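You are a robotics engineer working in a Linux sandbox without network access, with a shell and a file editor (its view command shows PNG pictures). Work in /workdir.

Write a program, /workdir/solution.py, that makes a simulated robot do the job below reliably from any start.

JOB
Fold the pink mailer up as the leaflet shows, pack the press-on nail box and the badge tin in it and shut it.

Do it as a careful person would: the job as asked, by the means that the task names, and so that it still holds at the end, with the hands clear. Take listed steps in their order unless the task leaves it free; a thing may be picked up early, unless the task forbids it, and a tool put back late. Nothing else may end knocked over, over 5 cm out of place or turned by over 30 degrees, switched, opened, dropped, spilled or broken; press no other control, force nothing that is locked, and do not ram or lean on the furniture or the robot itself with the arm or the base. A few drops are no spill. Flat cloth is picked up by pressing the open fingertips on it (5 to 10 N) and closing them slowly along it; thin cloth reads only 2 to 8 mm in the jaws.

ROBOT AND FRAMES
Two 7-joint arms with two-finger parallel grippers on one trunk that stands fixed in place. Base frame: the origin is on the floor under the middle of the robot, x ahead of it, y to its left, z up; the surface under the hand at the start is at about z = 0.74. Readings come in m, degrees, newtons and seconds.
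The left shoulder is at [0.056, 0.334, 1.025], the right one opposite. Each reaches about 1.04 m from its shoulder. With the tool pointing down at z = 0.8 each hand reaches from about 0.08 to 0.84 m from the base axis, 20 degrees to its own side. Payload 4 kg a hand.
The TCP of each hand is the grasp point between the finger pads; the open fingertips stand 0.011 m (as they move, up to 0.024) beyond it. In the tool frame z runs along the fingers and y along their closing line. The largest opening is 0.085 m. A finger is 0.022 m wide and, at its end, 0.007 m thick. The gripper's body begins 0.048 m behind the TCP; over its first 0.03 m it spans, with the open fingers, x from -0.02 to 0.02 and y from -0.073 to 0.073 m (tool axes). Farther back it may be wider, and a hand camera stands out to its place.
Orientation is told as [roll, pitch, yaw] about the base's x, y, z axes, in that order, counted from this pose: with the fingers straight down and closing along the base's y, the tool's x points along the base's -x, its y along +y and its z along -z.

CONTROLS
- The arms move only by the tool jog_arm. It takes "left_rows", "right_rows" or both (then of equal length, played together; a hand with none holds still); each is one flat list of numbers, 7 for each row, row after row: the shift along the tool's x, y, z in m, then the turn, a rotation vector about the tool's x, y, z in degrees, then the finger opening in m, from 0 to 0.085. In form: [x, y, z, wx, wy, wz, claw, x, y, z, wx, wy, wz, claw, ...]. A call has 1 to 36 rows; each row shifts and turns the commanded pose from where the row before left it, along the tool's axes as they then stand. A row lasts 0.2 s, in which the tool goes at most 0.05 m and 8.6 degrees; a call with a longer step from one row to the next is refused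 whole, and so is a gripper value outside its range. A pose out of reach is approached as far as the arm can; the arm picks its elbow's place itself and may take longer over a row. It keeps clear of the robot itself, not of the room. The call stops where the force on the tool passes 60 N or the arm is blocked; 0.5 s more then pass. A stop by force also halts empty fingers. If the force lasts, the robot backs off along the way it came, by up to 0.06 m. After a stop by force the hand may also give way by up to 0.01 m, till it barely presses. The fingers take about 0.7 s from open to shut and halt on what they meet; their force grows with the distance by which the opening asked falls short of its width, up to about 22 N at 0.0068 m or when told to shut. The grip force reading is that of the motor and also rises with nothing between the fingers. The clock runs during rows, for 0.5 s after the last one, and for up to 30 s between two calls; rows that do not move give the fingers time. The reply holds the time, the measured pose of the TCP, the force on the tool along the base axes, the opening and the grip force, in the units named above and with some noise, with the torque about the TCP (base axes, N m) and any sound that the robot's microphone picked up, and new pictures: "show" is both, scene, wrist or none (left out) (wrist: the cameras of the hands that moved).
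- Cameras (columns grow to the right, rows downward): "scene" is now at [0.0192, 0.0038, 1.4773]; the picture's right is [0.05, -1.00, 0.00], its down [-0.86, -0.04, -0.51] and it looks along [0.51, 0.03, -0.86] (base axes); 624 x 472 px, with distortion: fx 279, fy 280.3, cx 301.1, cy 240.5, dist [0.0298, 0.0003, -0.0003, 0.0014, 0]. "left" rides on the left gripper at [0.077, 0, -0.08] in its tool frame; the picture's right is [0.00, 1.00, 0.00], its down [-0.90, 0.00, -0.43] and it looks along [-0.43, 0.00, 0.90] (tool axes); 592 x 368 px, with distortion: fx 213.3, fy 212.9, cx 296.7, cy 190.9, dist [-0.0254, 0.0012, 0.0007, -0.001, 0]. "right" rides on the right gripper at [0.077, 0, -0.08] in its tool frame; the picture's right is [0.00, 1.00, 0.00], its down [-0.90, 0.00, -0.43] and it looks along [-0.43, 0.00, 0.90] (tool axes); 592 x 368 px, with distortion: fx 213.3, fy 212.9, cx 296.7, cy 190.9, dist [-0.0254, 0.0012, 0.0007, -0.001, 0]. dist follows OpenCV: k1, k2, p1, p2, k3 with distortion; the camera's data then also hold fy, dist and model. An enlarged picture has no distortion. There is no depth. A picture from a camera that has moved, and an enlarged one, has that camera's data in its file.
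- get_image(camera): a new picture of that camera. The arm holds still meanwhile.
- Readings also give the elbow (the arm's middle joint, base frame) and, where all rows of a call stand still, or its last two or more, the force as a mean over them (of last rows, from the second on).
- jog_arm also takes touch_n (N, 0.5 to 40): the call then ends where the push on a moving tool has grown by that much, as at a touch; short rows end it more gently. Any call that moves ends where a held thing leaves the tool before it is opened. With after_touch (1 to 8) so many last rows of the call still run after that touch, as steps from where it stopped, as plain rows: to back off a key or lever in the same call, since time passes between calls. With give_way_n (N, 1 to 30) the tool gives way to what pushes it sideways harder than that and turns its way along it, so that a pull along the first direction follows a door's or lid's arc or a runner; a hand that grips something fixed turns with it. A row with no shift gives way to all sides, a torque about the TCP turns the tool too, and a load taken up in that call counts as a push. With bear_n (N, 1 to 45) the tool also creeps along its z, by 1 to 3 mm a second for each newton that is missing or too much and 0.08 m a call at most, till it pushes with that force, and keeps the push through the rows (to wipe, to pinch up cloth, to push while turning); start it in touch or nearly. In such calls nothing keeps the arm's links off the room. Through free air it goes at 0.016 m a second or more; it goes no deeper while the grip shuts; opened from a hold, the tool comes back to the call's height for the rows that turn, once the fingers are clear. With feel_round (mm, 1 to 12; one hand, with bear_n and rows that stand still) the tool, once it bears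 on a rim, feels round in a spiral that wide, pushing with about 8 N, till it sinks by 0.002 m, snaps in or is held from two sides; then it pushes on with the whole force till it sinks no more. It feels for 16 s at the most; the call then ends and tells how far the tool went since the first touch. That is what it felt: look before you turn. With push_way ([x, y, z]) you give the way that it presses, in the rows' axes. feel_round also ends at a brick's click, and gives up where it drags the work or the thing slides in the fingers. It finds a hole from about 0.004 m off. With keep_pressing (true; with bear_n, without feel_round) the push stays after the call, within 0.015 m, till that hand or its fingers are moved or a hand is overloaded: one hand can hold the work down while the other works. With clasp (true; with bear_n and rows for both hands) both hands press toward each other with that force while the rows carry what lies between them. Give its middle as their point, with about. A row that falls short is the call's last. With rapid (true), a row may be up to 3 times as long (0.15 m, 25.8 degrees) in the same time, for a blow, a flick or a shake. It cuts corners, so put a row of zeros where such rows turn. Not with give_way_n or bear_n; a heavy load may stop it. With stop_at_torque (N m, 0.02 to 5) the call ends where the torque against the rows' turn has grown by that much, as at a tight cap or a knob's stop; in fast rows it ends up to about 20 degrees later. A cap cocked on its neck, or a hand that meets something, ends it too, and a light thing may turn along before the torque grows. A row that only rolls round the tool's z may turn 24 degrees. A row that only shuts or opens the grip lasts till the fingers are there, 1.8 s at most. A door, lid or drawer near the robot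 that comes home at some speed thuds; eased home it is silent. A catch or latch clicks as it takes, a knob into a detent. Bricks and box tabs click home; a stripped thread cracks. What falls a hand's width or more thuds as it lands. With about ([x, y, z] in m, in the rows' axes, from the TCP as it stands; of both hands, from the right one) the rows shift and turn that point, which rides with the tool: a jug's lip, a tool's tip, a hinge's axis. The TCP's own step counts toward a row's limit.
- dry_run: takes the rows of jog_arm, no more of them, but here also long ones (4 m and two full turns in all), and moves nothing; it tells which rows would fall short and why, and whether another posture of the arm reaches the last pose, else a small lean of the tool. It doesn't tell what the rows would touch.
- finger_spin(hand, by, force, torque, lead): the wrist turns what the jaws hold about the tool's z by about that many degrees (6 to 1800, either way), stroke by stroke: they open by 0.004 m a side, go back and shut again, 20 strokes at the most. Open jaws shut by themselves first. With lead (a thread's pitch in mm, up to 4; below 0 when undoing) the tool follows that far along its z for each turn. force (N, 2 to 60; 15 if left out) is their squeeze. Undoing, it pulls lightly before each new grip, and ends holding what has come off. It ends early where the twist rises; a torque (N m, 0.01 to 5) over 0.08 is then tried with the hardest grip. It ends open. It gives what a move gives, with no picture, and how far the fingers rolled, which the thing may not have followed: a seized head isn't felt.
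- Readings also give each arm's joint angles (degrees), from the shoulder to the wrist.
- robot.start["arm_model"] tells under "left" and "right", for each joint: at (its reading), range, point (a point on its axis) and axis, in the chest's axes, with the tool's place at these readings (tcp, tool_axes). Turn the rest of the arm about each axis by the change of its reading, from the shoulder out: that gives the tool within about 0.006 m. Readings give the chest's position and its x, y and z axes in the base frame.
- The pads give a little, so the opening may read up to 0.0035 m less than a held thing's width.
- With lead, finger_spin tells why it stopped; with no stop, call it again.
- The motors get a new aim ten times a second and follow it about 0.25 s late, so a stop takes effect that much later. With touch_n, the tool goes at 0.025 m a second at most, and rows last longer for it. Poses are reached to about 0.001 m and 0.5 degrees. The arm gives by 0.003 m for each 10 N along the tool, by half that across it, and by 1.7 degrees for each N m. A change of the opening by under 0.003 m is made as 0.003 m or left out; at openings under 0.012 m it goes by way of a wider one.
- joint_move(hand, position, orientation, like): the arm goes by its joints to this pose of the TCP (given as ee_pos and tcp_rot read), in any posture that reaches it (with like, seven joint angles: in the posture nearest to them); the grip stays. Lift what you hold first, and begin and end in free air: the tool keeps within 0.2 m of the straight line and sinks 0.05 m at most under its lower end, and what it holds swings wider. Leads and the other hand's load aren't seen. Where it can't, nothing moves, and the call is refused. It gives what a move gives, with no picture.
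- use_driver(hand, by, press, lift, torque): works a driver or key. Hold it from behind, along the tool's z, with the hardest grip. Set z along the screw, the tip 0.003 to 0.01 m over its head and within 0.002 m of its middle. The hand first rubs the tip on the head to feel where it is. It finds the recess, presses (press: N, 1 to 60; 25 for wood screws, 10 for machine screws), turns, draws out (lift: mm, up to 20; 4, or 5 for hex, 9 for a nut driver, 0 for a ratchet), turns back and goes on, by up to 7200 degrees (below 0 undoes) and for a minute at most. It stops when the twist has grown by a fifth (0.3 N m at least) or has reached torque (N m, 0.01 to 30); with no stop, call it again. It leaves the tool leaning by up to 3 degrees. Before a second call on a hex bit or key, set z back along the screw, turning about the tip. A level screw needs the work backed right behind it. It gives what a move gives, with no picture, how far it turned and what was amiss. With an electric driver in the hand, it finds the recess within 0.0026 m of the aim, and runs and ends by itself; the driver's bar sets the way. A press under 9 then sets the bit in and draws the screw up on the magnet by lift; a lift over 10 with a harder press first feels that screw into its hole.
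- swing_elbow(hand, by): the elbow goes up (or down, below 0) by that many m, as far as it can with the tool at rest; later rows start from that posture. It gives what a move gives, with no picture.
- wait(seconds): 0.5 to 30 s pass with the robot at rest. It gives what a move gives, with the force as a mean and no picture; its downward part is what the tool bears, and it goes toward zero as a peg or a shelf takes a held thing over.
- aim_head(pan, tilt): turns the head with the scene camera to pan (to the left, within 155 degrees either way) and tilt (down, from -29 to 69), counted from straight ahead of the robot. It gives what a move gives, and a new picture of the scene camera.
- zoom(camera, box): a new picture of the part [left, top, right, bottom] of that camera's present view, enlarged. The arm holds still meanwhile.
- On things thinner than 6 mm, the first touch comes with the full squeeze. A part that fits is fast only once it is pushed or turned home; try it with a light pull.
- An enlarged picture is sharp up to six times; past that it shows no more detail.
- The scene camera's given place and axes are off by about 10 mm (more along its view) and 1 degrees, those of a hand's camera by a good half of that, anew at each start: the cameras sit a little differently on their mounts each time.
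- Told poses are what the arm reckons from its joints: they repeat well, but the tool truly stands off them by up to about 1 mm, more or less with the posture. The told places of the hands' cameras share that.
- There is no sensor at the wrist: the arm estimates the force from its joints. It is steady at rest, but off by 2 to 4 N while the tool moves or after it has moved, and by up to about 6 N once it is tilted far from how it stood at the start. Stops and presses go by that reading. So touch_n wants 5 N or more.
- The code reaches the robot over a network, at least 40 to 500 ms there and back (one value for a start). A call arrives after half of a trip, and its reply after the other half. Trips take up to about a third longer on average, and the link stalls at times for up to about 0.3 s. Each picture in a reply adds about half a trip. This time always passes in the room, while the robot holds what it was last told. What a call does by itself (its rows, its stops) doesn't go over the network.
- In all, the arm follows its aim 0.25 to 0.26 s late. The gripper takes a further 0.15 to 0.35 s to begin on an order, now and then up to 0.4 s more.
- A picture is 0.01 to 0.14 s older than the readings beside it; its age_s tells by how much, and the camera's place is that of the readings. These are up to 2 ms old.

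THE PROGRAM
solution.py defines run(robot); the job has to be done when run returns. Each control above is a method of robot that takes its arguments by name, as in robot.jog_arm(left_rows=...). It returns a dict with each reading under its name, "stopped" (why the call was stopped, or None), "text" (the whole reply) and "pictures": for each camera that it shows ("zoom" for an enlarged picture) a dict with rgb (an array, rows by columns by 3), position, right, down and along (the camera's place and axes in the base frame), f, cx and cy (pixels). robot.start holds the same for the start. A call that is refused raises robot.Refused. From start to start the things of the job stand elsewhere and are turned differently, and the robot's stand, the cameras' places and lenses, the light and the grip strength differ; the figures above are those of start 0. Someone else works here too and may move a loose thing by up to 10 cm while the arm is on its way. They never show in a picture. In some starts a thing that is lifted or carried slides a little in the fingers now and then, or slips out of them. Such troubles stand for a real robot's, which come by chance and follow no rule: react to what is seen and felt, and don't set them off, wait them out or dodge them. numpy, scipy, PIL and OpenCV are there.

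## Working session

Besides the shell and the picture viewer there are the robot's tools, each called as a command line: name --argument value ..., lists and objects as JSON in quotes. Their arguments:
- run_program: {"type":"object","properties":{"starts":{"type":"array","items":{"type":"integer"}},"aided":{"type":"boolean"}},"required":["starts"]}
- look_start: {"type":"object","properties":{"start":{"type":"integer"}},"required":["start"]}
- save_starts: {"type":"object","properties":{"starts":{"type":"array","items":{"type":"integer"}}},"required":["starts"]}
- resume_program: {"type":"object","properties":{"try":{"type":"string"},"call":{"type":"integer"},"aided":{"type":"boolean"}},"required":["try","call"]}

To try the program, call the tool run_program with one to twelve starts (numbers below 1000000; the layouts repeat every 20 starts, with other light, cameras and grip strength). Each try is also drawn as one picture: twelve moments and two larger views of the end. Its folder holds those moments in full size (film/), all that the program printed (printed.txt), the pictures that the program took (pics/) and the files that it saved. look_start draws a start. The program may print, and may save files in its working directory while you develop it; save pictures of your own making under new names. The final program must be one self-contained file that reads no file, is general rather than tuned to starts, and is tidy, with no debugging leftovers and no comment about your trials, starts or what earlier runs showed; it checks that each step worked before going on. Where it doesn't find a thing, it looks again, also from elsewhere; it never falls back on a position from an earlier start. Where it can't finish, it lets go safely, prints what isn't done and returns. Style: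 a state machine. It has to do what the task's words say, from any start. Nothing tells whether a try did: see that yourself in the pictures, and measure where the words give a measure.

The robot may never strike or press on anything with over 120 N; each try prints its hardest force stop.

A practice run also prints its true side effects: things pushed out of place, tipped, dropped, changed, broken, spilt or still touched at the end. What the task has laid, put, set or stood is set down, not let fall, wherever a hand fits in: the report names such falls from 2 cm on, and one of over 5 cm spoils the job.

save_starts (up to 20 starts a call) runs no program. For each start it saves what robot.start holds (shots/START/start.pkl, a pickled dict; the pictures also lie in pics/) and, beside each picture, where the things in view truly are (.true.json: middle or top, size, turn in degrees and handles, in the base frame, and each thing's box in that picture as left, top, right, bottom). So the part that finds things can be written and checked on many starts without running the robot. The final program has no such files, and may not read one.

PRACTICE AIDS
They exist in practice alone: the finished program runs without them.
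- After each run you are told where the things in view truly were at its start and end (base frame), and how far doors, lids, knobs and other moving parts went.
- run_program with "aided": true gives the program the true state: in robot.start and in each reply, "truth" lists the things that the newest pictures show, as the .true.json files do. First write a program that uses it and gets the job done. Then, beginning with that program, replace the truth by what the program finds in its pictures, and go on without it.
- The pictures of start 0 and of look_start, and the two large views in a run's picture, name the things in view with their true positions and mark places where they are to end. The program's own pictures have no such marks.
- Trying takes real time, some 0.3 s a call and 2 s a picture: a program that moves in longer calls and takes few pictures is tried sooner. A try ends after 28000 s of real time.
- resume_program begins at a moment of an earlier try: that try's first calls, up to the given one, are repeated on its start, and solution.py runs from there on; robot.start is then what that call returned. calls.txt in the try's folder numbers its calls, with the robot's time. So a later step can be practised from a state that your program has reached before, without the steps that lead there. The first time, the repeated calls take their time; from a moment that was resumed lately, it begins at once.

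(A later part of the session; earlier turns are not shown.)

run_program --starts '[2,6,10,13,15,19,28,48]' --aided true

```text
start 2: the program ran to its end; ended at 65 s after 24 calls; force stops 0; side effects: none; picture: runs/027_start2/film.png
truly, at the start (base frame, m): pink mailer middle [0.445, -0.069, 0.741], turned -101.0 degrees; press-on nail box middle [0.49, 0.276, 0.749], turned 7.0 degrees; pink mailer inside top [0.449, -0.07, 0.743], turned -101.0 degrees; badge tin middle [0.501, -0.319, 0.749], turned -73.0 degrees; pink mailer left wall top middle [0.474, 0.083, 0.741], turned to -0.0 degrees (shut 90.0, open 0.0); pink mailer left inner wall middle [0.48, 0.114, 0.741], turned to -0.0 degrees (shut 90.0, open 0.0); pink mailer left outer wall middle [0.468, 0.052, 0.741], turned to -0.0 degrees (shut 90.0, open 0.0); pink mailer left front ear middle [0.388, 0.056, 0.741], turned to -0.0 degrees (shut 90.0, open 0.0); pink mailer right inner wall middle [0.41, -0.252, 0.741], turned to -0.0 degrees (shut 90.0, open 0.0); pink mailer left back ear middle [0.544, 0.027, 0.741], turned to 0.0 degrees (shut 90.0, open 0.0); pink mailer right wall top middle [0.416, -0.221, 0.741], turned to -0.0 degrees (shut 90.0, open 0.0); pink mailer right back ear middle [0.502, -0.194, 0.741], turned to 0.0 degrees (shut 90.0, open 0.0); pink mailer right outer wall middle [0.422, -0.189, 0.741], turned to -0.0 degrees (shut 90.0, open 0.0); pink mailer right lid wing middle [0.583, -0.2, 0.741], turned to 0.0 degrees (shut 90.0, open 0.0); pink mailer front wall middle [0.366, -0.054, 0.741], turned to 0.0 degrees (shut 90.0, open 0.0); pink mailer right front ear middle [0.346, -0.165, 0.741], turned to -0.0 degrees (shut 90.0, open 0.0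)
truly, at the end (base frame, m): pink mailer middle [0.448, -0.069, 0.742], turned -101.0 degrees; press-on nail box middle [0.49, 0.276, 0.749], turned 7.0 degrees; pink mailer inside top [0.452, -0.069, 0.743], turned -101.0 degrees; badge tin middle [0.501, -0.319, 0.749], turned -73.0 degrees; pink mailer back wall middle [0.527, -0.084, 0.742], turned to 0.1 degrees (shut 90.0, open 0.0); pink mailer front wall middle [0.395, -0.058, 0.77], turned to 86.2 degrees (shut 90.0, open 0.0); pink mailer right back ear middle [0.504, -0.194, 0.742], turned to 0.0 degrees (shut 90.0, open 0.0); pink mailer lid middle [0.604, -0.099, 0.742], turned to -0.0 degrees (shut 90.0, open 0.0); pink mailer right outer wall middle [0.425, -0.189, 0.742], turned to 0.0 degrees (shut 90.0, open 0.0); pink mailer left back ear middle [0.547, 0.027, 0.742], turned to 0.0 degrees (shut 90.0, open 0.0); pink mailer right front ear middle [0.369, -0.167, 0.769], turned to -12.6 degrees (shut 90.0, open 0.0); pink mailer left outer wall middle [0.471, 0.052, 0.742], turned to 0.0 degrees (shut 90.0, open 0.0); pink mailer right lid wing middle [0.585, -0.2, 0.742], turned to 0.0 degrees (shut 90.0, open 0.0); pink mailer left front ear middle [0.412, 0.052, 0.769], turned to -12.6 degrees (shut 90.0, open 0.0); pink mailer right wall top middle [0.418, -0.221, 0.742], turned to -0.0 degrees (shut 90.0, open 0.0); pink mailer left lid wing middle [0.624, 0.002, 0.742], turned to 0.0 degrees (shut 90.0, open 0.0)
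truly, parts that move: pink mailer left wall top turns from 90 (shut) to 0 (open) degrees: -0 at the start, -0 to -0 on the way, -0 at the end; pink mailer left inner wall turns from 90 (shut) to 0 (open) degrees: -0 at the start, -0 to -0 on the way, -0 at the end; pink mailer left outer wall turns from 90 (shut) to 0 (open) degrees: -0 at the start, -0 to 0.3 on the way, 0 at the end; pink mailer left front ear turns from 90 (shut) to 0 (open) degrees: -0 at the start, -27.9 to -0 on the way, -12.6 at the end; pink mailer right inner wall turns from 90 (shut) to 0 (open) degrees: -0 at the start, -0 to -0 on the way, -0 at the end; pink mailer left back ear turns from 90 (shut) to 0 (open) degrees: 0 at the start, 0 to 0 on the way, 0 at the end; pink mailer right wall top turns from 90 (shut) to 0 (open) degrees: -0 at the start, -0 to -0 on the way, -0 at the end; pink mailer right back ear turns from 90 (shut) to 0 (open) degrees: 0 at the start, 0 to 0 on the way, 0 at the end

start 6: the program ran to its end; ended at 57 s after 24 calls; force stops 0; side effects: none; picture: runs/027_start6/film.png
truly, at the start (base frame, m): pink mailer middle [0.483, -0.013, 0.741], turned -99.0 degrees; press-on nail box middle [0.534, 0.325, 0.749], turned -60.0 degrees; pink mailer inside top [0.487, -0.014, 0.743], turned -99.0 degrees; badge tin middle [0.558, -0.309, 0.749], turned -93.0 degrees; pink mailer right inner wall middle [0.454, -0.197, 0.741], turned to -0.0 degrees (shut 90.0, open 0.0); pink mailer right wall top middle [0.459, -0.166, 0.741], turned to -0.0 degrees (shut 90.0, open 0.0); pink mailer left inner wall middle [0.512, 0.171, 0.741], turned to -0.0 degrees (shut 90.0, open 0.0); pink mailer left wall top middle [0.507, 0.14,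 0.741], turned to -0.0 degrees (shut 90.0, open 0.0); pink mailer left outer wall middle [0.502, 0.108, 0.741], turned to -0.0 degrees (shut 90.0, open 0.0); pink mailer right outer wall middle [0.464, -0.134, 0.741], turned to -0.0 degrees (shut 90.0, open 0.0); pink mailer right back ear middle [0.544, -0.136, 0.741], turned to 0.0 degrees (shut 90.0, open 0.0); pink mailer left front ear middle [0.422, 0.11, 0.741], turned to -0.0 degrees (shut 90.0, open 0.0); pink mailer left back ear middle [0.578, 0.086, 0.741], turned to 0.0 degrees (shut 90.0, open 0.0); pink mailer right front ear middle [0.388, -0.112, 0.741], turned to -0.0 degrees (shut 90.0, open 0.0); pink mailer right lid wing middle [0.625, -0.14, 0.741], turned to 0.0 degrees (shut 90.0, open 0.0); pink mailer left lid wing middle [0.657, 0.064, 0.741], turned to 0.0 degrees (shut 90.0, open 0.0)
truly, at the end (base frame, m): pink mailer middle [0.486, -0.014, 0.741], turned -99.0 degrees; press-on nail box middle [0.534, 0.325, 0.749], turned -60.0 degrees; pink mailer inside top [0.49, -0.014, 0.743], turned -99.0 degrees; badge tin middle [0.558, -0.309, 0.749], turned -93.0 degrees; pink mailer back wall middle [0.566, -0.026, 0.742], turned to 0.0 degrees (shut 90.0, open 0.0); pink mailer front wall middle [0.433, -0.005, 0.77], turned to 85.8 degrees (shut 90.0, open 0.0); pink mailer right back ear middle [0.547, -0.137, 0.742], turned to 0.0 degrees (shut 90.0, open 0.0); pink mailer lid middle [0.644, -0.038, 0.742], turned to -0.0 degrees (shut 90.0, open 0.0); pink mailer right outer wall middle [0.467, -0.135, 0.742], turned to 0.0 degrees (shut 90.0, open 0.0); pink mailer left back ear middle [0.582, 0.085, 0.742], turned to 0.0 degrees (shut 90.0, open 0.0); pink mailer right front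 ear middle [0.411, -0.115, 0.769], turned to -12.5 degrees (shut 90.0, open 0.0); pink mailer left outer wall middle [0.505, 0.107, 0.742], turned to 0.0 degrees (shut 90.0, open 0.0); pink mailer right lid wing middle [0.628, -0.14, 0.742], turned to 0.0 degrees (shut 90.0, open 0.0); pink mailer left front ear middle [0.446, 0.106, 0.769], turned to -12.5 degrees (shut 90.0, open 0.0); pink mailer right wall top middle [0.462, -0.167, 0.742], turned to -0.0 degrees (shut 90.0, open 0.0); pink mailer left lid wing middle [0.66, 0.064, 0.742], turned to 0.0 degrees (shut 90.0, open 0.0)
truly, parts that move: pink mailer right inner wall turns from 90 (shut) to 0 (open) degrees: -0 at the start, -0 to -0 on the way, -0 at the end; pink mailer right wall top turns from 90 (shut) to 0 (open) degrees: -0 at the start, -0 to -0 on the way, -0 at the end; pink mailer left inner wall turns from 90 (shut) to 0 (open) degrees: -0 at the start, -0 to -0 on the way, -0 at the end; pink mailer left wall top turns from 90 (shut) to 0 (open) degrees: -0 at the start, -0 to -0 on the way, -0 at the end; pink mailer left outer wall turns from 90 (shut) to 0 (open) degrees: -0 at the start, -0 to 0.4 on the way, 0 at the end; pink mailer right outer wall turns from 90 (shut) to 0 (open) degrees: -0 at the start, -0 to 0.4 on the way, 0 at the end; pink mailer right back ear turns from 90 (shut) to 0 (open) degrees: 0 at the start, 0 to 0 on the way, 0 at the end; pink mailer left front ear turns from 90 (shut) to 0 (open) degrees: -0 at the start, -27.9 to -0 on the way, -12.5 at the end

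start 10: the program ran to its end; ended at 61 s after 24 calls; force stops 0; side effects: none; picture: runs/027_start10/film.png
truly, at the start (base frame, m): pink mailer middle [0.43, 0.021, 0.741], turned -99.0 degrees; press-on nail box middle [0.508, 0.314, 0.749], turned -87.0 degrees; pink mailer inside top [0.434, 0.02, 0.743], turned -99.0 degrees; badge tin middle [0.512, -0.272, 0.749], turned -86.0 degrees; pink mailer left inner wall middle [0.46, 0.205, 0.741], turned to -0.0 degrees (shut 90.0, open 0.0); pink mailer left wall top middle [0.455, 0.174, 0.741], turned to -0.0 degrees (shut 90.0, open 0.0); pink mailer left outer wall middle [0.449, 0.142, 0.741], turned to -0.0 degrees (shut 90.0, open 0.0); pink mailer left back ear middle [0.526, 0.119, 0.741], turned to 0.0 degrees (shut 90.0, open 0.0); pink mailer left front ear middle [0.37, 0.144, 0.741], turned to -0.0 degrees (shut 90.0, open 0.0); pink mailer left lid wing middle [0.604, 0.097, 0.741], turned to 0.0 degrees (shut 90.0, open 0.0); pink mailer right inner wall middle [0.4, -0.163, 0.741], turned to -0.0 degrees (shut 90.0, open 0.0); pink mailer right back ear middle [0.49, -0.103, 0.741], turned to 0.0 degrees (shut 90.0, open 0.0); pink mailer right wall top middle [0.405, -0.132, 0.741], turned to -0.0 degrees (shut 90.0, open 0.0); pink mailer right lid wing middle [0.571, -0.107, 0.741], turned to 0.0 degrees (shut 90.0, open 0.0); pink mailer right outer wall middle [0.41, -0.1, 0.741], turned to -0.0 degrees (shut 90.0, open 0.0); pink mailer back wall middle [0.51, 0.008, 0.741], turned to -0.0 degrees (shut 90.0, open 0.0)
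truly, at the end (base frame, m): pink mailer middle [0.433, 0.021, 0.742], turned -99.0 degrees; press-on nail box middle [0.508, 0.314, 0.749], turned -87.0 degrees; pink mailer inside top [0.437, 0.021, 0.743], turned -99.0 degrees; badge tin middle [0.512, -0.272, 0.749], turned -86.0 degrees; pink mailer back wall middle [0.513, 0.008, 0.742], turned to 0.0 degrees (shut 90.0, open 0.0); pink mailer front wall middle [0.38, 0.03, 0.77], turned to 85.8 degrees (shut 90.0, open 0.0); pink mailer right back ear middle [0.493, -0.103, 0.742], turned to 0.1 degrees (shut 90.0, open 0.0); pink mailer lid middle [0.59, -0.005, 0.742], turned to -0.0 degrees (shut 90.0, open 0.0); pink mailer left back ear middle [0.53, 0.119, 0.742], turned to 0.0 degrees (shut 90.0, open 0.0); pink mailer right outer wall middle [0.413, -0.1, 0.742], turned to 0.0 degrees (shut 90.0, open 0.0); pink mailer right front ear middle [0.357, -0.079, 0.769], turned to -12.5 degrees (shut 90.0, open 0.0); pink mailer left outer wall middle [0.453, 0.142, 0.742], turned to 0.0 degrees (shut 90.0, open 0.0); pink mailer right lid wing middle [0.574, -0.107, 0.742], turned to 0.0 degrees (shut 90.0, open 0.0); pink mailer left front ear middle [0.394, 0.141, 0.769], turned to -12.5 degrees (shut 90.0, open 0.0); pink mailer right wall top middle [0.408, -0.131, 0.742], turned to 0.0 degrees (shut 90.0, open 0.0); pink mailer left lid wing middle [0.608, 0.097, 0.742], turned to 0.0 degrees (shut 90.0, open 0.0)
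truly, parts that move: pink mailer left inner wall turns from 90 (shut) to 0 (open) degrees: -0 at the start, -0 to -0 on the way, -0 at the end; pink mailer left wall top turns from 90 (shut) to 0 (open) degrees: -0 at the start, -0 to -0 on the way, -0 at the end; pink mailer left outer wall turns from 90 (shut) to 0 (open) degrees: -0 at the start, -0 to 0.5 on the way, 0 at the end; pink mailer left back ear turns from 90 (shut) to 0 (open) degrees: 0 at the start, 0 to 0 on the way, 0 at the end; pink mailer left front ear turns from 90 (shut) to 0 (open) degrees: -0 at the start, -27.9 to -0 on the way, -12.5 at the end; pink mailer left lid wing turns from 90 (shut) to 0 (open) degrees: 0 at the start, 0 to 0 on the way, 0 at the end; pink mailer right inner wall turns from 90 (shut) to 0 (open) degrees: -0 at the start, -0 to -0 on the way, -0 at the end; pink mailer right back ear turns from 90 (shut) to 0 (open) degrees: 0 at the start, 0 to 0.1 on the way, 0.1 at the end

start 13: the program ran to its end; ended at 58 s after 24 calls; force stops 0; side effects: none; picture: runs/027_start13/film.png
truly, at the start (base frame, m): pink mailer middle [0.451, -0.106, 0.741], turned -86.0 degrees; press-on nail box middle [0.494, 0.18, 0.749], turned 107.0 degrees; pink mailer inside top [0.455, -0.106, 0.743], turned -86.0 degrees; badge tin middle [0.533, -0.423, 0.749], turned -76.0 degrees; pink mailer left back ear middle [0.523, 0.011, 0.741], turned to 0.0 degrees (shut 90.0, open 0.0); pink mailer left inner wall middle [0.439, 0.08, 0.741], turned to -0.0 degrees (shut 90.0, open 0.0); pink mailer left wall top middle [0.441, 0.049, 0.741], turned to -0.0 degrees (shut 90.0, open 0.0); pink mailer left lid wing middle [0.604, 0.007, 0.741],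 turned to 0.0 degrees (shut 90.0, open 0.0); pink mailer left outer wall middle [0.443, 0.016, 0.741], turned to -0.0 degrees (shut 90.0, open 0.0); pink mailer left front ear middle [0.365, 0.001, 0.741], turned to -0.0 degrees (shut 90.0, open 0.0); pink mailer back wall middle [0.531, -0.101, 0.741], turned to -0.0 degrees (shut 90.0, open 0.0); pink mailer right inner wall middle [0.463, -0.292, 0.741], turned to -0.0 degrees (shut 90.0, open 0.0); pink mailer right wall top middle [0.461, -0.26, 0.741], turned to -0.0 degrees (shut 90.0, open 0.0); pink mailer lid middle [0.61, -0.096, 0.741], turned to -0.0 degrees (shut 90.0, open 0.0); pink mailer right outer wall middle [0.459, -0.228, 0.741], turned to -0.0 degrees (shut 90.0, open 0.0); pink mailer right front ear middle [0.379, -0.223, 0.741], turned to -0.0 degrees (shut 90.0, open 0.0)
truly, at the end (base frame, m): pink mailer middle [0.454, -0.105, 0.742], turned -87.0 degrees; press-on nail box middle [0.494, 0.18, 0.749], turned 107.0 degrees; pink mailer inside top [0.458, -0.105, 0.743], turned -87.0 degrees; badge tin middle [0.533, -0.423, 0.749], turned -76.0 degrees; pink mailer back wall middle [0.534, -0.1, 0.742], turned to 0.1 degrees (shut 90.0, open 0.0); pink mailer front wall middle [0.4, -0.109, 0.77], turned to 85.4 degrees (shut 90.0, open 0.0); pink mailer right back ear middle [0.539, -0.213, 0.742], turned to 0.0 degrees (shut 90.0, open 0.0); pink mailer lid middle [0.613, -0.096, 0.742], turned to -0.0 degrees (shut 90.0, open 0.0); pink mailer left back ear middle [0.526, 0.012, 0.742], turned to 0.0 degrees (shut 90.0, open 0.0); pink mailer right outer wall middle [0.461, -0.228, 0.742], turned to 0.0 degrees (shut 90.0, open 0.0); pink mailer right front ear middle [0.402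, -0.221, 0.769], turned to -12.0 degrees (shut 90.0, open 0.0); pink mailer left outer wall middle [0.446, 0.017, 0.742], turned to 0.0 degrees (shut 90.0, open 0.0); pink mailer right lid wing middle [0.619, -0.199, 0.742], turned to 0.0 degrees (shut 90.0, open 0.0); pink mailer left front ear middle [0.389, 0.003, 0.769], turned to -12.0 degrees (shut 90.0, open 0.0); pink mailer right wall top middle [0.463, -0.26, 0.742], turned to -0.0 degrees (shut 90.0, open 0.0); pink mailer left lid wing middle [0.607, 0.007, 0.742], turned to 0.0 degrees (shut 90.0, open 0.0)
truly, parts that move: pink mailer left back ear turns from 90 (shut) to 0 (open) degrees: 0 at the start, 0 to 0 on the way, 0 at the end; pink mailer left inner wall turns from 90 (shut) to 0 (open) degrees: -0 at the start, -0 to -0 on the way, -0 at the end; pink mailer left wall top turns from 90 (shut) to 0 (open) degrees: -0 at the start, -0 to -0 on the way, 0 at the end; pink mailer left lid wing turns from 90 (shut) to 0 (open) degrees: 0 at the start, 0 to 0 on the way, 0 at the end; pink mailer left outer wall turns from 90 (shut) to 0 (open) degrees: -0 at the start, -0 to 0.3 on the way, 0 at the end; pink mailer left front ear turns from 90 (shut) to 0 (open) degrees: -0 at the start, -27 to -0 on the way, -12 at the end; pink mailer back wall turns from 90 (shut) to 0 (open) degrees: -0 at the start, -0 to 1.2 on the way, 0.1 at the end; pink mailer right inner wall turns from 90 (shut) to 0 (open) degrees: -0 at the start, -0 to -0 on the way, -0 at the end

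start 15: the program ran to its end; ended at 57 s after 24 calls; force stops 0; side effects: none; picture: runs/027_start15/film.png
truly, at the start (base frame, m): pink mailer middle [0.475, 0.032, 0.741], turned -80.0 degrees; press-on nail box middle [0.577, 0.316, 0.749], turned -125.0 degrees; pink mailer inside top [0.479, 0.033, 0.743], turned -80.0 degrees; badge tin middle [0.549, -0.309, 0.749], turned -94.0 degrees; pink mailer left inner wall middle [0.442, 0.215, 0.741], turned to -0.0 degrees (shut 90.0, open 0.0); pink mailer left wall top middle [0.448, 0.185, 0.741], turned to -0.0 degrees (shut 90.0, open 0.0); pink mailer left back ear middle [0.533, 0.157, 0.741], turned to 0.0 degrees (shut 90.0, open 0.0); pink mailer left outer wall middle [0.453, 0.153, 0.741], turned to -0.0 degrees (shut 90.0, open 0.0); pink mailer right inner wall middle [0.508, -0.151, 0.741], turned to -0.0 degrees (shut 90.0, open 0.0); pink mailer right wall top middle [0.503, -0.12, 0.741], turned to -0.0 degrees (shut 90.0, open 0.0); pink mailer left lid wing middle [0.614, 0.162, 0.741], turned to 0.0 degrees (shut 90.0, open 0.0); pink mailer right outer wall middle [0.497, -0.088, 0.741], turned to -0.0 degrees (shut 90.0, open 0.0); pink mailer left front ear middle [0.377, 0.129, 0.741], turned to -0.0 degrees (shut 90.0, open 0.0); pink mailer right back ear middle [0.573, -0.064, 0.741], turned to 0.0 degrees (shut 90.0, open 0.0); pink mailer right front ear middle [0.418, -0.093, 0.741], turned to -0.0 degrees (shut 90.0, open 0.0); pink mailer back wall middle [0.555, 0.047, 0.741], turned to -0.0 degrees (shut 90.0, open 0.0)
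truly, at the end (base frame, m): pink mailer middle [0.478, 0.032, 0.742], turned -80.0 degrees; press-on nail box middle [0.577, 0.316, 0.749], turned -125.0 degrees; pink mailer inside top [0.482, 0.033, 0.743], turned -80.0 degrees; badge tin middle [0.549, -0.309, 0.749], turned -94.0 degrees; pink mailer back wall middle [0.557, 0.046, 0.742], turned to 0.0 degrees (shut 90.0, open 0.0); pink mailer front wall middle [0.425, 0.023, 0.77], turned to 85.3 degrees (shut 90.0, open 0.0); pink mailer right back ear middle [0.575, -0.065, 0.742], turned to 0.0 degrees (shut 90.0, open 0.0); pink mailer lid middle [0.635, 0.06, 0.742], turned to -0.0 degrees (shut 90.0, open 0.0); pink mailer left back ear middle [0.536, 0.157, 0.742], turned to 0.0 degrees (shut 90.0, open 0.0); pink mailer right outer wall middle [0.499, -0.088, 0.742], turned to 0.0 degrees (shut 90.0, open 0.0); pink mailer right front ear middle [0.439, -0.088, 0.769], turned to -12.3 degrees (shut 90.0, open 0.0); pink mailer left outer wall middle [0.457, 0.153, 0.742], turned to 0.0 degrees (shut 90.0, open 0.0); pink mailer right lid wing middle [0.653, -0.042, 0.742], turned to 0.0 degrees (shut 90.0, open 0.0); pink mailer left front ear middle [0.401, 0.133, 0.769], turned to -12.3 degrees (shut 90.0, open 0.0); pink mailer right wall top middle [0.505, -0.12, 0.742], turned to -0.0 degrees (shut 90.0, open 0.0); pink mailer left lid wing middle [0.617, 0.162, 0.742], turned to 0.0 degrees (shut 90.0, open 0.0)
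truly, parts that move: pink mailer left inner wall turns from 90 (shut) to 0 (open) degrees: -0 at the start, -0 to -0 on the way, -0 at the end; pink mailer left wall top turns from 90 (shut) to 0 (open) degrees: -0 at the start, -0 to -0 on the way, -0 at the end; pink mailer left back ear turns from 90 (shut) to 0 (open) degrees: 0 at the start, 0 to 0 on the way, 0 at the end; pink mailer left outer wall turns from 90 (shut) to 0 (open) degrees: -0 at the start, -0 to 0.4 on the way, 0 at the end; pink mailer right inner wall turns from 90 (shut) to 0 (open) degrees: -0 at the start, -0 to -0 on the way, -0 at the end; pink mailer right wall top turns from 90 (shut) to 0 (open) degrees: -0 at the start, -0 to -0 on the way, -0 at the end; pink mailer left lid wing turns from 90 (shut) to 0 (open) degrees: 0 at the start, 0 to 0 on the way, 0 at the end; pink mailer right outer wall turns from 90 (shut) to 0 (open) degrees: -0 at the start, -0 to 0.4 on the way, 0 at the end

start 19: the program ran to its end; ended at 59 s after 24 calls; force stops 0; side effects: none; picture: runs/027_start19/film.png
truly, at the start (base frame, m): pink mailer middle [0.489, -0.08, 0.741], turned -81.0 degrees; press-on nail box middle [0.525, 0.231, 0.749], turned 25.0 degrees; pink mailer inside top [0.493, -0.08, 0.743], turned -81.0 degrees; badge tin middle [0.537, -0.366, 0.749], turned -118.0 degrees; pink mailer left back ear middle [0.548, 0.044, 0.741], turned to 0.0 degrees (shut 90.0, open 0.0); pink mailer left wall top middle [0.463, 0.072, 0.741], turned to -0.0 degrees (shut 90.0, open 0.0); pink mailer left inner wall middle [0.458, 0.103, 0.741], turned to -0.0 degrees (shut 90.0, open 0.0); pink mailer left outer wall middle [0.468, 0.041, 0.741], turned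 to -0.0 degrees (shut 90.0, open 0.0); pink mailer left lid wing middle [0.629, 0.048, 0.741], turned to 0.0 degrees (shut 90.0, open 0.0); pink mailer left front ear middle [0.392, 0.018, 0.741], turned to -0.0 degrees (shut 90.0, open 0.0); pink mailer back wall middle [0.568, -0.067, 0.741], turned to -0.0 degrees (shut 90.0, open 0.0); pink mailer lid middle [0.646, -0.054, 0.741], turned to -0.0 degrees (shut 90.0, open 0.0); pink mailer right inner wall middle [0.519, -0.264, 0.741], turned to -0.0 degrees (shut 90.0, open 0.0); pink mailer right wall top middle [0.514, -0.233, 0.741], turned to -0.0 degrees (shut 90.0, open 0.0); pink mailer right front ear middle [0.429, -0.204, 0.741], turned to -0.0 degrees (shut 90.0, open 0.0); pink mailer right outer wall middle [0.509, -0.201, 0.741], turned to -0.0 degrees (shut 90.0, open 0.0)
truly, at the end (base frame, m): pink mailer middle [0.491, -0.08, 0.742], turned -81.0 degrees; press-on nail box middle [0.525, 0.231, 0.749], turned 25.0 degrees; pink mailer inside top [0.495, -0.079, 0.743], turned -81.0 degrees; badge tin middle [0.537, -0.366, 0.749], turned -118.0 degrees; pink mailer back wall middle [0.571, -0.067, 0.742], turned to 0.0 degrees (shut 90.0, open 0.0); pink mailer front wall middle [0.438, -0.088, 0.77], turned to 85.0 degrees (shut 90.0, open 0.0); pink mailer right back ear middle [0.587, -0.178, 0.742], turned to 0.0 degrees (shut 90.0, open 0.0); pink mailer lid middle [0.649, -0.054, 0.742], turned to -0.0 degrees (shut 90.0, open 0.0); pink mailer left back ear middle [0.551, 0.044, 0.742], turned to 0.0 degrees (shut 90.0, open 0.0); pink mailer right outer wall middle [0.511, -0.201, 0.742], turned to 0.1 degrees (shut 90.0, open 0.0); pink mailer right front ear middle [0.452, -0.2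, 0.769], turned to -11.6 degrees (shut 90.0, open 0.0); pink mailer left outer wall middle [0.472, 0.041, 0.742], turned to 0.1 degrees (shut 90.0, open 0.0); pink mailer right lid wing middle [0.665, -0.156, 0.742], turned to 0.0 degrees (shut 90.0, open 0.0); pink mailer left front ear middle [0.416, 0.021, 0.769], turned to -11.6 degrees (shut 90.0, open 0.0); pink mailer right wall top middle [0.516, -0.233, 0.742], turned to -0.0 degrees (shut 90.0, open 0.0); pink mailer left lid wing middle [0.632, 0.048, 0.742], turned to 0.0 degrees (shut 90.0, open 0.0)
truly, parts that move: pink mailer left back ear turns from 90 (shut) to 0 (open) degrees: 0 at the start, 0 to 0 on the way, 0 at the end; pink mailer left wall top turns from 90 (shut) to 0 (open) degrees: -0 at the start, -0 to -0 on the way, 0 at the end; pink mailer left inner wall turns from 90 (shut) to 0 (open) degrees: -0 at the start, -0 to -0 on the way, -0 at the end; pink mailer left outer wall turns from 90 (shut) to 0 (open) degrees: -0 at the start, -0 to 0.4 on the way, 0.1 at the end; pink mailer left lid wing turns from 90 (shut) to 0 (open) degrees: 0 at the start, 0 to 0 on the way, 0 at the end; pink mailer left front ear turns from 90 (shut) to 0 (open) degrees: -0 at the start, -27 to -0 on the way, -11.6 at the end; pink mailer back wall turns from 90 (shut) to 0 (open) degrees: -0 at the start, -0 to 1.5 on the way, 0 at the end; pink mailer lid turns from 90 (shut) to 0 (open) degrees: -0 at the start, -0 to -0 on the way, -0 at the end

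start 28: the program ran to its end; ended at 69 s after 24 calls; force stops 0; side effects: none; picture: runs/027_start28/film.png
truly, at the start (base frame, m): pink mailer middle [0.43, 0.044, 0.741], turned -79.0 degrees; press-on nail box middle [0.503, 0.353, 0.749], turned 23.0 degrees; pink mailer inside top [0.434, 0.045, 0.743], turned -79.0 degrees; badge tin middle [0.524, -0.273, 0.749], turned -112.0 degrees; pink mailer right inner wall middle [0.465, -0.139, 0.741], turned to -0.0 degrees (shut 90.0, open 0.0); pink mailer right wall top middle [0.459, -0.108, 0.741], turned to -0.0 degrees (shut 90.0, open 0.0); pink mailer right outer wall middle [0.453, -0.077, 0.741], turned to -0.0 degrees (shut 90.0, open 0.0); pink mailer right back ear middle [0.529, -0.052, 0.741], turned to 0.0 degrees (shut 90.0, open 0.0); pink mailer right front ear middle [0.373, -0.081, 0.741], turned to -0.0 degrees (shut 90.0, open 0.0); pink mailer left back ear middle [0.488, 0.169, 0.741], turned to 0.0 degrees (shut 90.0, open 0.0); pink mailer left inner wall middle [0.396, 0.227, 0.741], turned to -0.0 degrees (shut 90.0, open 0.0); pink mailer right lid wing middle [0.606, -0.028, 0.741], turned to 0.0 degrees (shut 90.0, open 0.0); pink mailer left wall top middle [0.402, 0.196, 0.741], turned to -0.0 degrees (shut 90.0, open 0.0); pink mailer left lid wing middle [0.569, 0.175, 0.741], turned to 0.0 degrees (shut 90.0, open 0.0); pink mailer left outer wall middle [0.408, 0.164, 0.741], turned to -0.0 degrees (shut 90.0, open 0.0); pink mailer left front ear middle [0.332, 0.14, 0.741], turned to -0.0 degrees (shut 90.0, open 0.0)
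truly, at the end (base frame, m): pink mailer middle [0.434, 0.045, 0.742], turned -80.0 degrees; press-on nail box middle [0.503, 0.353, 0.749], turned 23.0 degrees; pink mailer inside top [0.438, 0.046, 0.743], turned -80.0 degrees; badge tin middle [0.524, -0.273, 0.749], turned -112.0 degrees; pink mailer back wall middle [0.514, 0.06, 0.742], turned to 0.0 degrees (shut 90.0, open 0.0); pink mailer front wall middle [0.382, 0.035, 0.77], turned to 86.2 degrees (shut 90.0, open 0.0); pink mailer right back ear middle [0.533, -0.051, 0.742], turned to 0.1 degrees (shut 90.0, open 0.0); pink mailer lid middle [0.591, 0.074, 0.742], turned to -0.0 degrees (shut 90.0, open 0.0); pink mailer right outer wall middle [0.457, -0.075, 0.742], turned to 0.1 degrees (shut 90.0, open 0.0); pink mailer left back ear middle [0.492, 0.17, 0.742], turned to 0.0 degrees (shut 90.0, open 0.0); pink mailer right front ear middle [0.397, -0.075, 0.769], turned to -12.9 degrees (shut 90.0, open 0.0); pink mailer left outer wall middle [0.412, 0.166, 0.742], turned to 0.1 degrees (shut 90.0, open 0.0); pink mailer right lid wing middle [0.61, -0.027, 0.742], turned to 0.0 degrees (shut 90.0, open 0.0); pink mailer left front ear middle [0.357, 0.145, 0.769], turned to -12.9 degrees (shut 90.0, open 0.0); pink mailer right wall top middle [0.463, -0.107, 0.742], turned to -0.0 degrees (shut 90.0, open 0.0); pink mailer left lid wing middle [0.573, 0.175, 0.742], turned to 0.0 degrees (shut 90.0, open 0.0)
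truly, parts that move: pink mailer right inner wall turns from 90 (shut) to 0 (open) degrees: -0 at the start, -0 to -0 on the way, -0 at the end; pink mailer right wall top turns from 90 (shut) to 0 (open) degrees: -0 at the start, -0 to -0 on the way, -0 at the end; pink mailer right outer wall turns from 90 (shut) to 0 (open) degrees: -0 at the start, -0 to 0.3 on the way, 0.1 at the end; pink mailer right back ear turns from 90 (shut) to 0 (open) degrees: 0 at the start, 0 to 0.1 on the way, 0.1 at the end; pink mailer right front ear turns from 90 (shut) to 0 (open) degrees: -0 at the start, -27.9 to -0 on the way, -12.9 at the end; pink mailer left back ear turns from 90 (shut) to 0 (open) degrees: 0 at the start, 0 to 0 on the way, 0 at the end; pink mailer left inner wall turns from 90 (shut) to 0 (open) degrees: -0 at the start, -0 to -0 on the way, -0 at the end; pink mailer right lid wing turns from 90 (shut) to 0 (open) degrees: 0 at the start, 0 to 0 on the way, 0 at the end

start 48: the program ran to its end; ended at 50 s after 24 calls; force stops 0; side effects: none; picture: runs/027_start48/film.png
truly, at the start (base frame, m): pink mailer middle [0.43, 0.044, 0.741], turned -79.0 degrees; press-on nail box middle [0.503, 0.353, 0.749], turned 23.0 degrees; pink mailer inside top [0.434, 0.045, 0.743], turned -79.0 degrees; badge tin middle [0.524, -0.273, 0.749], turned -112.0 degrees; pink mailer right inner wall middle [0.465, -0.139, 0.741], turned to -0.0 degrees (shut 90.0, open 0.0); pink mailer right wall top middle [0.459, -0.108, 0.741], turned to -0.0 degrees (shut 90.0, open 0.0); pink mailer right outer wall middle [0.453, -0.077, 0.741], turned to -0.0 degrees (shut 90.0, open 0.0); pink mailer left inner wall middle [0.396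, 0.227, 0.741], turned to -0.0 degrees (shut 90.0, open 0.0); pink mailer left back ear middle [0.488, 0.169, 0.741], turned to 0.0 degrees (shut 90.0, open 0.0); pink mailer left wall top middle [0.402, 0.196, 0.741], turned to -0.0 degrees (shut 90.0, open 0.0); pink mailer right back ear middle [0.529, -0.052, 0.741], turned to 0.0 degrees (shut 90.0, open 0.0); pink mailer left outer wall middle [0.408, 0.164, 0.741], turned to -0.0 degrees (shut 90.0, open 0.0); pink mailer left lid wing middle [0.569, 0.175, 0.741], turned to 0.0 degrees (shut 90.0, open 0.0); pink mailer right front ear middle [0.373, -0.081, 0.741], turned to -0.0 degrees (shut 90.0, open 0.0); pink mailer right lid wing middle [0.606, -0.028, 0.741], turned to 0.0 degrees (shut 90.0, open 0.0); pink mailer left front ear middle [0.332, 0.14, 0.741], turned to -0.0 degrees (shut 90.0, open 0.0)
truly, at the end (base frame, m): pink mailer middle [0.431, 0.044, 0.742], turned -79.0 degrees; press-on nail box middle [0.503, 0.353, 0.749], turned 23.0 degrees; pink mailer inside top [0.435, 0.045, 0.743], turned -79.0 degrees; badge tin middle [0.524, -0.273, 0.749], turned -112.0 degrees; pink mailer back wall middle [0.51, 0.059, 0.742], turned to -0.0 degrees (shut 90.0, open 0.0); pink mailer right back ear middle [0.529, -0.052, 0.742], turned to 0.0 degrees (shut 90.0, open 0.0); pink mailer lid middle [0.588, 0.074, 0.742], turned to -0.0 degrees (shut 90.0, open 0.0); pink mailer right outer wall middle [0.453, -0.076, 0.742], turned to 0.0 degrees (shut 90.0, open 0.0); pink mailer left back ear middle [0.488, 0.169, 0.742], turned to 0.0 degrees (shut 90.0, open 0.0); pink mailer front wall middle [0.352, 0.03, 0.741], turned to 0.0 degrees (shut 90.0, open 0.0); pink mailer right lid wing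 middle [0.607, -0.028, 0.742], turned to 0.0 degrees (shut 90.0, open 0.0); pink mailer left outer wall middle [0.408, 0.165, 0.742], turned to 0.0 degrees (shut 90.0, open 0.0); pink mailer right wall top middle [0.459, -0.108, 0.742], turned to -0.0 degrees (shut 90.0, open 0.0); pink mailer left lid wing middle [0.569, 0.175, 0.742], turned to 0.0 degrees (shut 90.0, open 0.0); pink mailer right front ear middle [0.374, -0.081, 0.742], turned to 0.0 degrees (shut 90.0, open 0.0); pink mailer left wall top middle [0.402, 0.197, 0.742], turned to -0.0 degrees (shut 90.0, open 0.0)
truly, parts that move: pink mailer right inner wall turns from 90 (shut) to 0 (open) degrees: -0 at the start, -0 to -0 on the way, -0 at the end; pink mailer right wall top turns from 90 (shut) to 0 (open) degrees: -0 at the start, -0 to -0 on the way, -0 at the end; pink mailer right outer wall turns from 90 (shut) to 0 (open) degrees: -0 at the start, -0 to -0 on the way, 0 at the end; pink mailer left inner wall turns from 90 (shut) to 0 (open) degrees: -0 at the start, -0 to -0 on the way, -0 at the end; pink mailer left back ear turns from 90 (shut) to 0 (open) degrees: 0 at the start, 0 to 0 on the way, 0 at the end; pink mailer left wall top turns from 90 (shut) to 0 (open) degrees: -0 at the start, -0 to -0 on the way, -0 at the end; pink mailer right back ear turns from 90 (shut) to 0 (open) degrees: 0 at the start, 0 to 0 on the way, 0 at the end; pink mailer left outer wall turns from 90 (shut) to 0 (open) degrees: -0 at the start, -0 to -0 on the way, 0 at the end
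```

```bash
cd /workdir; for k in 48 28 19; do echo == $k; cut -c1-150 runs/027_start$k/log.txt | head -12; done; for k in 2 6 10 13 15; do grep -h "^pre\|^edge\|^A t\|LOOK [AB]" runs/027_start$k/log.txt | cut -c1-150; done
```

```text
== 48
mailer at [  0.4304   0.0438 -79.499 ] 13
hold t=9.9 right tip [ 0.9 28.2  7.1] err [ 0.9  0.4 13.9] [-0.5  0.1  0.1] F [ 3.6 -6.9 22.9] o 0.0
   !! None ['left hand out of reach, approached as far as the arm can: row 8 (row 8: joint 1 at its end (1 is at the shoulder); short by 0.04 m and 3.
   !! None ['left hand out of reach, approached as far as the arm can: row 2 (row 2: joint 1 at its end (1 is at the shoulder); short by 0.005 m and 0
pre t=14.3 left tip [ -31.5 -118.6   82.3] err [0. 0. 0.] [0. 0. 0.] F [0.4 0.2 1. ] o 0.0461
edge off -3.3
   !! None ['left hand out of reach, approached as far as the arm can: row 1 (row 1: joint 1 at its end (1 is at the shoulder); short by 0.029 m and 1
   !! None ['left hand out of reach, approached as far as the arm can: row 2 (row 2: joint 1 at its end (1 is at the shoulder); short by 0.005 m and 0
A t=16.1 left tip [ -29.7 -115.4   77.2] err [0. 0. 0.] [0. 0. 0.] F [0.  0.2 2.1] o 0.0461
LOOK A 16.1  |-0 1 1 y-79.0 t0
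   !! None ['left hand out of reach, approached as far as the arm can: row 3 (row 3: joint 1 at its end (1 is at the shoulder); short by 0.005 m and 0
B t=17.4 left tip [ -27.7 -113.8   71.4] err [0. 0. 0.] [0. 0. 0.] F [ 0.1 -0.   1.2] o 0.0461
== 28
mailer at [  0.4304   0.0438 -79.499 ] 13
hold t=12.1 right tip [-0.2 28.   6.8] err [-0.1  0.1 13.6] [-0.2  0.2 -0.1] F [ 2.2 -5.8 25.5] o 0.0
pre t=18.4 left tip [   1.1 -119.1   -0.3] err [ 0.4 -3.4  1.2] [-0.3 -0.  -0.6] F [-1.6 -5.3  3.8] o 0.0459
edge off -2.9
A t=20.9 left tip [   1.2 -118.4    1.5] err [ 0.6 -3.5 -1. ] [-0.6  0.2 -0.5] F [-0.7 -5.2  0.1] o 0.0459
LOOK A 20.9 FW=3 |-1 3 1 y-79.0 t0
B t=23.5 left tip [  -0.9 -116.1    0.3] err [-0.8 -2.8 -1.7] [-0.6  0.1 -0.2] F [-1.8 -5.6 -0.2] o 0.0459
LOOK B 23.5 FW=4 |-1 4 1 y-80.0 t0
 t=26.9 left tip [  -0.4 -106.2   21.7] err [-0.3 -3.1 -1.3] [-0.3  0.3 -0.1] F [-0.6 -6.8 -1.4] o 0.0459
LOOK 35 26.9 FW=28 |-1 6 2 y-80.0 t1
 t=36.8 left tip [  0.8 -18.5  24.9] err [ 0.9 -0.   4.6] [ 0.2  0.1 -0.1] F [-1.4 -5.6 11.5] o 0.0466
LOOK 145 36.8 FW=147 LFE=-28 RFE=-28 |-1 6 1 y-80.0 t0
== 19
mailer at [  0.4887  -0.0802 -80.6102] 13
hold t=9.6 right tip [ 0.6 27.6  6.9] err [ 0.6 -0.2 13.7] [-0.2  0.2  0.3] F [ 2.3 -5.8 24.7] o 0.0
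pre t=14.5 left tip [   1.6 -120.8   -0.5] err [ 1.  -5.   0.9] [-0.4  0.1 -0.6] F [ 0.7 -6.6  1.5] o 0.0464
edge off -1.3
A t=16.4 left tip [   1.7 -120.5    1.7] err [ 1.  -4.  -0.8] [-0.4  0.  -0.6] F [ 2.4 -5.  -2.6] o 0.0464
LOOK A 16.4 FW=4 |0 1 1 y-80.0 t0
B t=18.4 left tip [  -0.7 -118.3    0.7] err [-0.6 -3.5 -1.4] [-0.3  0.2 -0.2] F [-1.1 -5.6 -1.8] o 0.0464
LOOK B 18.4 FW=4 |-1 2 1 y-81.0 t0
 t=21.1 left tip [  -0.2 -109.    21.1] err [-0.1 -4.3 -2. ] [-0.4  0.1 -0.1] F [ 0.3 -7.8 -3.7] o 0.0464
LOOK 35 21.1 FW=26 |-1 3 3 y-81.0 t1
 t=30.1 left tip [  1.5 -21.2  25.6] err [ 1.4 -1.1  5.4] [ 0.2 -0.1 -0.1] F [-0.5 -5.2  7.1] o 0.0464
LOOK 145 30.1 FW=146 LFE=-27 RFE=-27 |-1 3 1 y-81.0 t0
pre t=16.5 left tip [   1.5 -121.5    0.5] err [ 0.9 -5.8  2. ] [-0.3 -0.  -0.5] F [-1.1 -9.8  6.5] o 0.046
edge off -0.5
A t=18.9 left tip [   1.8 -121.3    2.2] err [ 1.2 -4.  -0.3] [-0.5  0.3 -0.5] F [ 1.5 -8.5  1.5] o 0.046
LOOK A 18.9 FW=3 |0 0 1 y-101.0 t0
LOOK B 21.3 FW=3 |0 1 1 y-101.0 t0
pre t=14.2 left tip [   2.2 -120.4   -0.2] err [ 1.5 -4.6  1.2] [-0.6 -0.  -0.5] F [-1.4 -8.3  6.5] o 0.0465
edge off -1.7
A t=15.9 left tip [   1.4 -119.3    1.8] err [ 0.8 -3.2 -0.8] [-0.6  0.2 -0.4] F [ 1.7 -2.9  0.7] o 0.0465
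LOOK A 15.9 FW=3 |-1 3 1 y-99.0 t0
LOOK B 17.6 FW=4 |-1 3 1 y-99.0 t0
pre t=15.7 left tip [   1.3 -121.1    0.3] err [ 0.7 -5.5  1.7] [-0.3  0.1 -0.6] F [ -1.1 -10.8   6.5] o 0.0464
edge off -0.8
A t=17.7 left tip [   1.  -120.1    1.7] err [ 0.4 -3.3 -0.8] [-0.2  0.2 -0.6] F [ 1.2 -7.4 -0.7] o 0.046
LOOK A 17.7 FW=3 |-0 1 1 y-99.0 t0
LOOK B 19.8 FW=3 |-0 2 1 y-99.0 t0
pre t=14.9 left tip [   1.1 -121.2   -0.4] err [ 0.5 -5.5  1. ] [-0.5 -0.  -0.4] F [-0.  -7.1  2. ] o 0.0464
edge off -0.8
A t=16.8 left tip [   0.9 -120.6    1.5] err [ 0.2 -3.7 -1. ] [-0.4  0.1 -0.2] F [ 1.1 -4.4 -1.8] o 0.0464
LOOK A 16.8 FW=3 |0 1 1 y-86.0 t0
LOOK B 18.6 FW=3 |-1 2 1 y-87.0 t0
pre t=14.2 left tip [   1.1 -120.8    0.2] err [ 0.5 -5.1  1.5] [-0.4 -0.  -0.6] F [ 2.6 -8.7  6.5] o 0.0468
edge off -1.2
A t=16.0 left tip [   1.4 -120.6    2. ] err [ 0.8 -4.  -0.5] [-0.5  0.1 -0.5] F [ 1.3 -6.5  0.4] o 0.0464
LOOK A 16.0 FW=3 |0 1 1 y-80.0 t0
LOOK B 17.8 FW=3 |-1 2 1 y-80.0 t0
```

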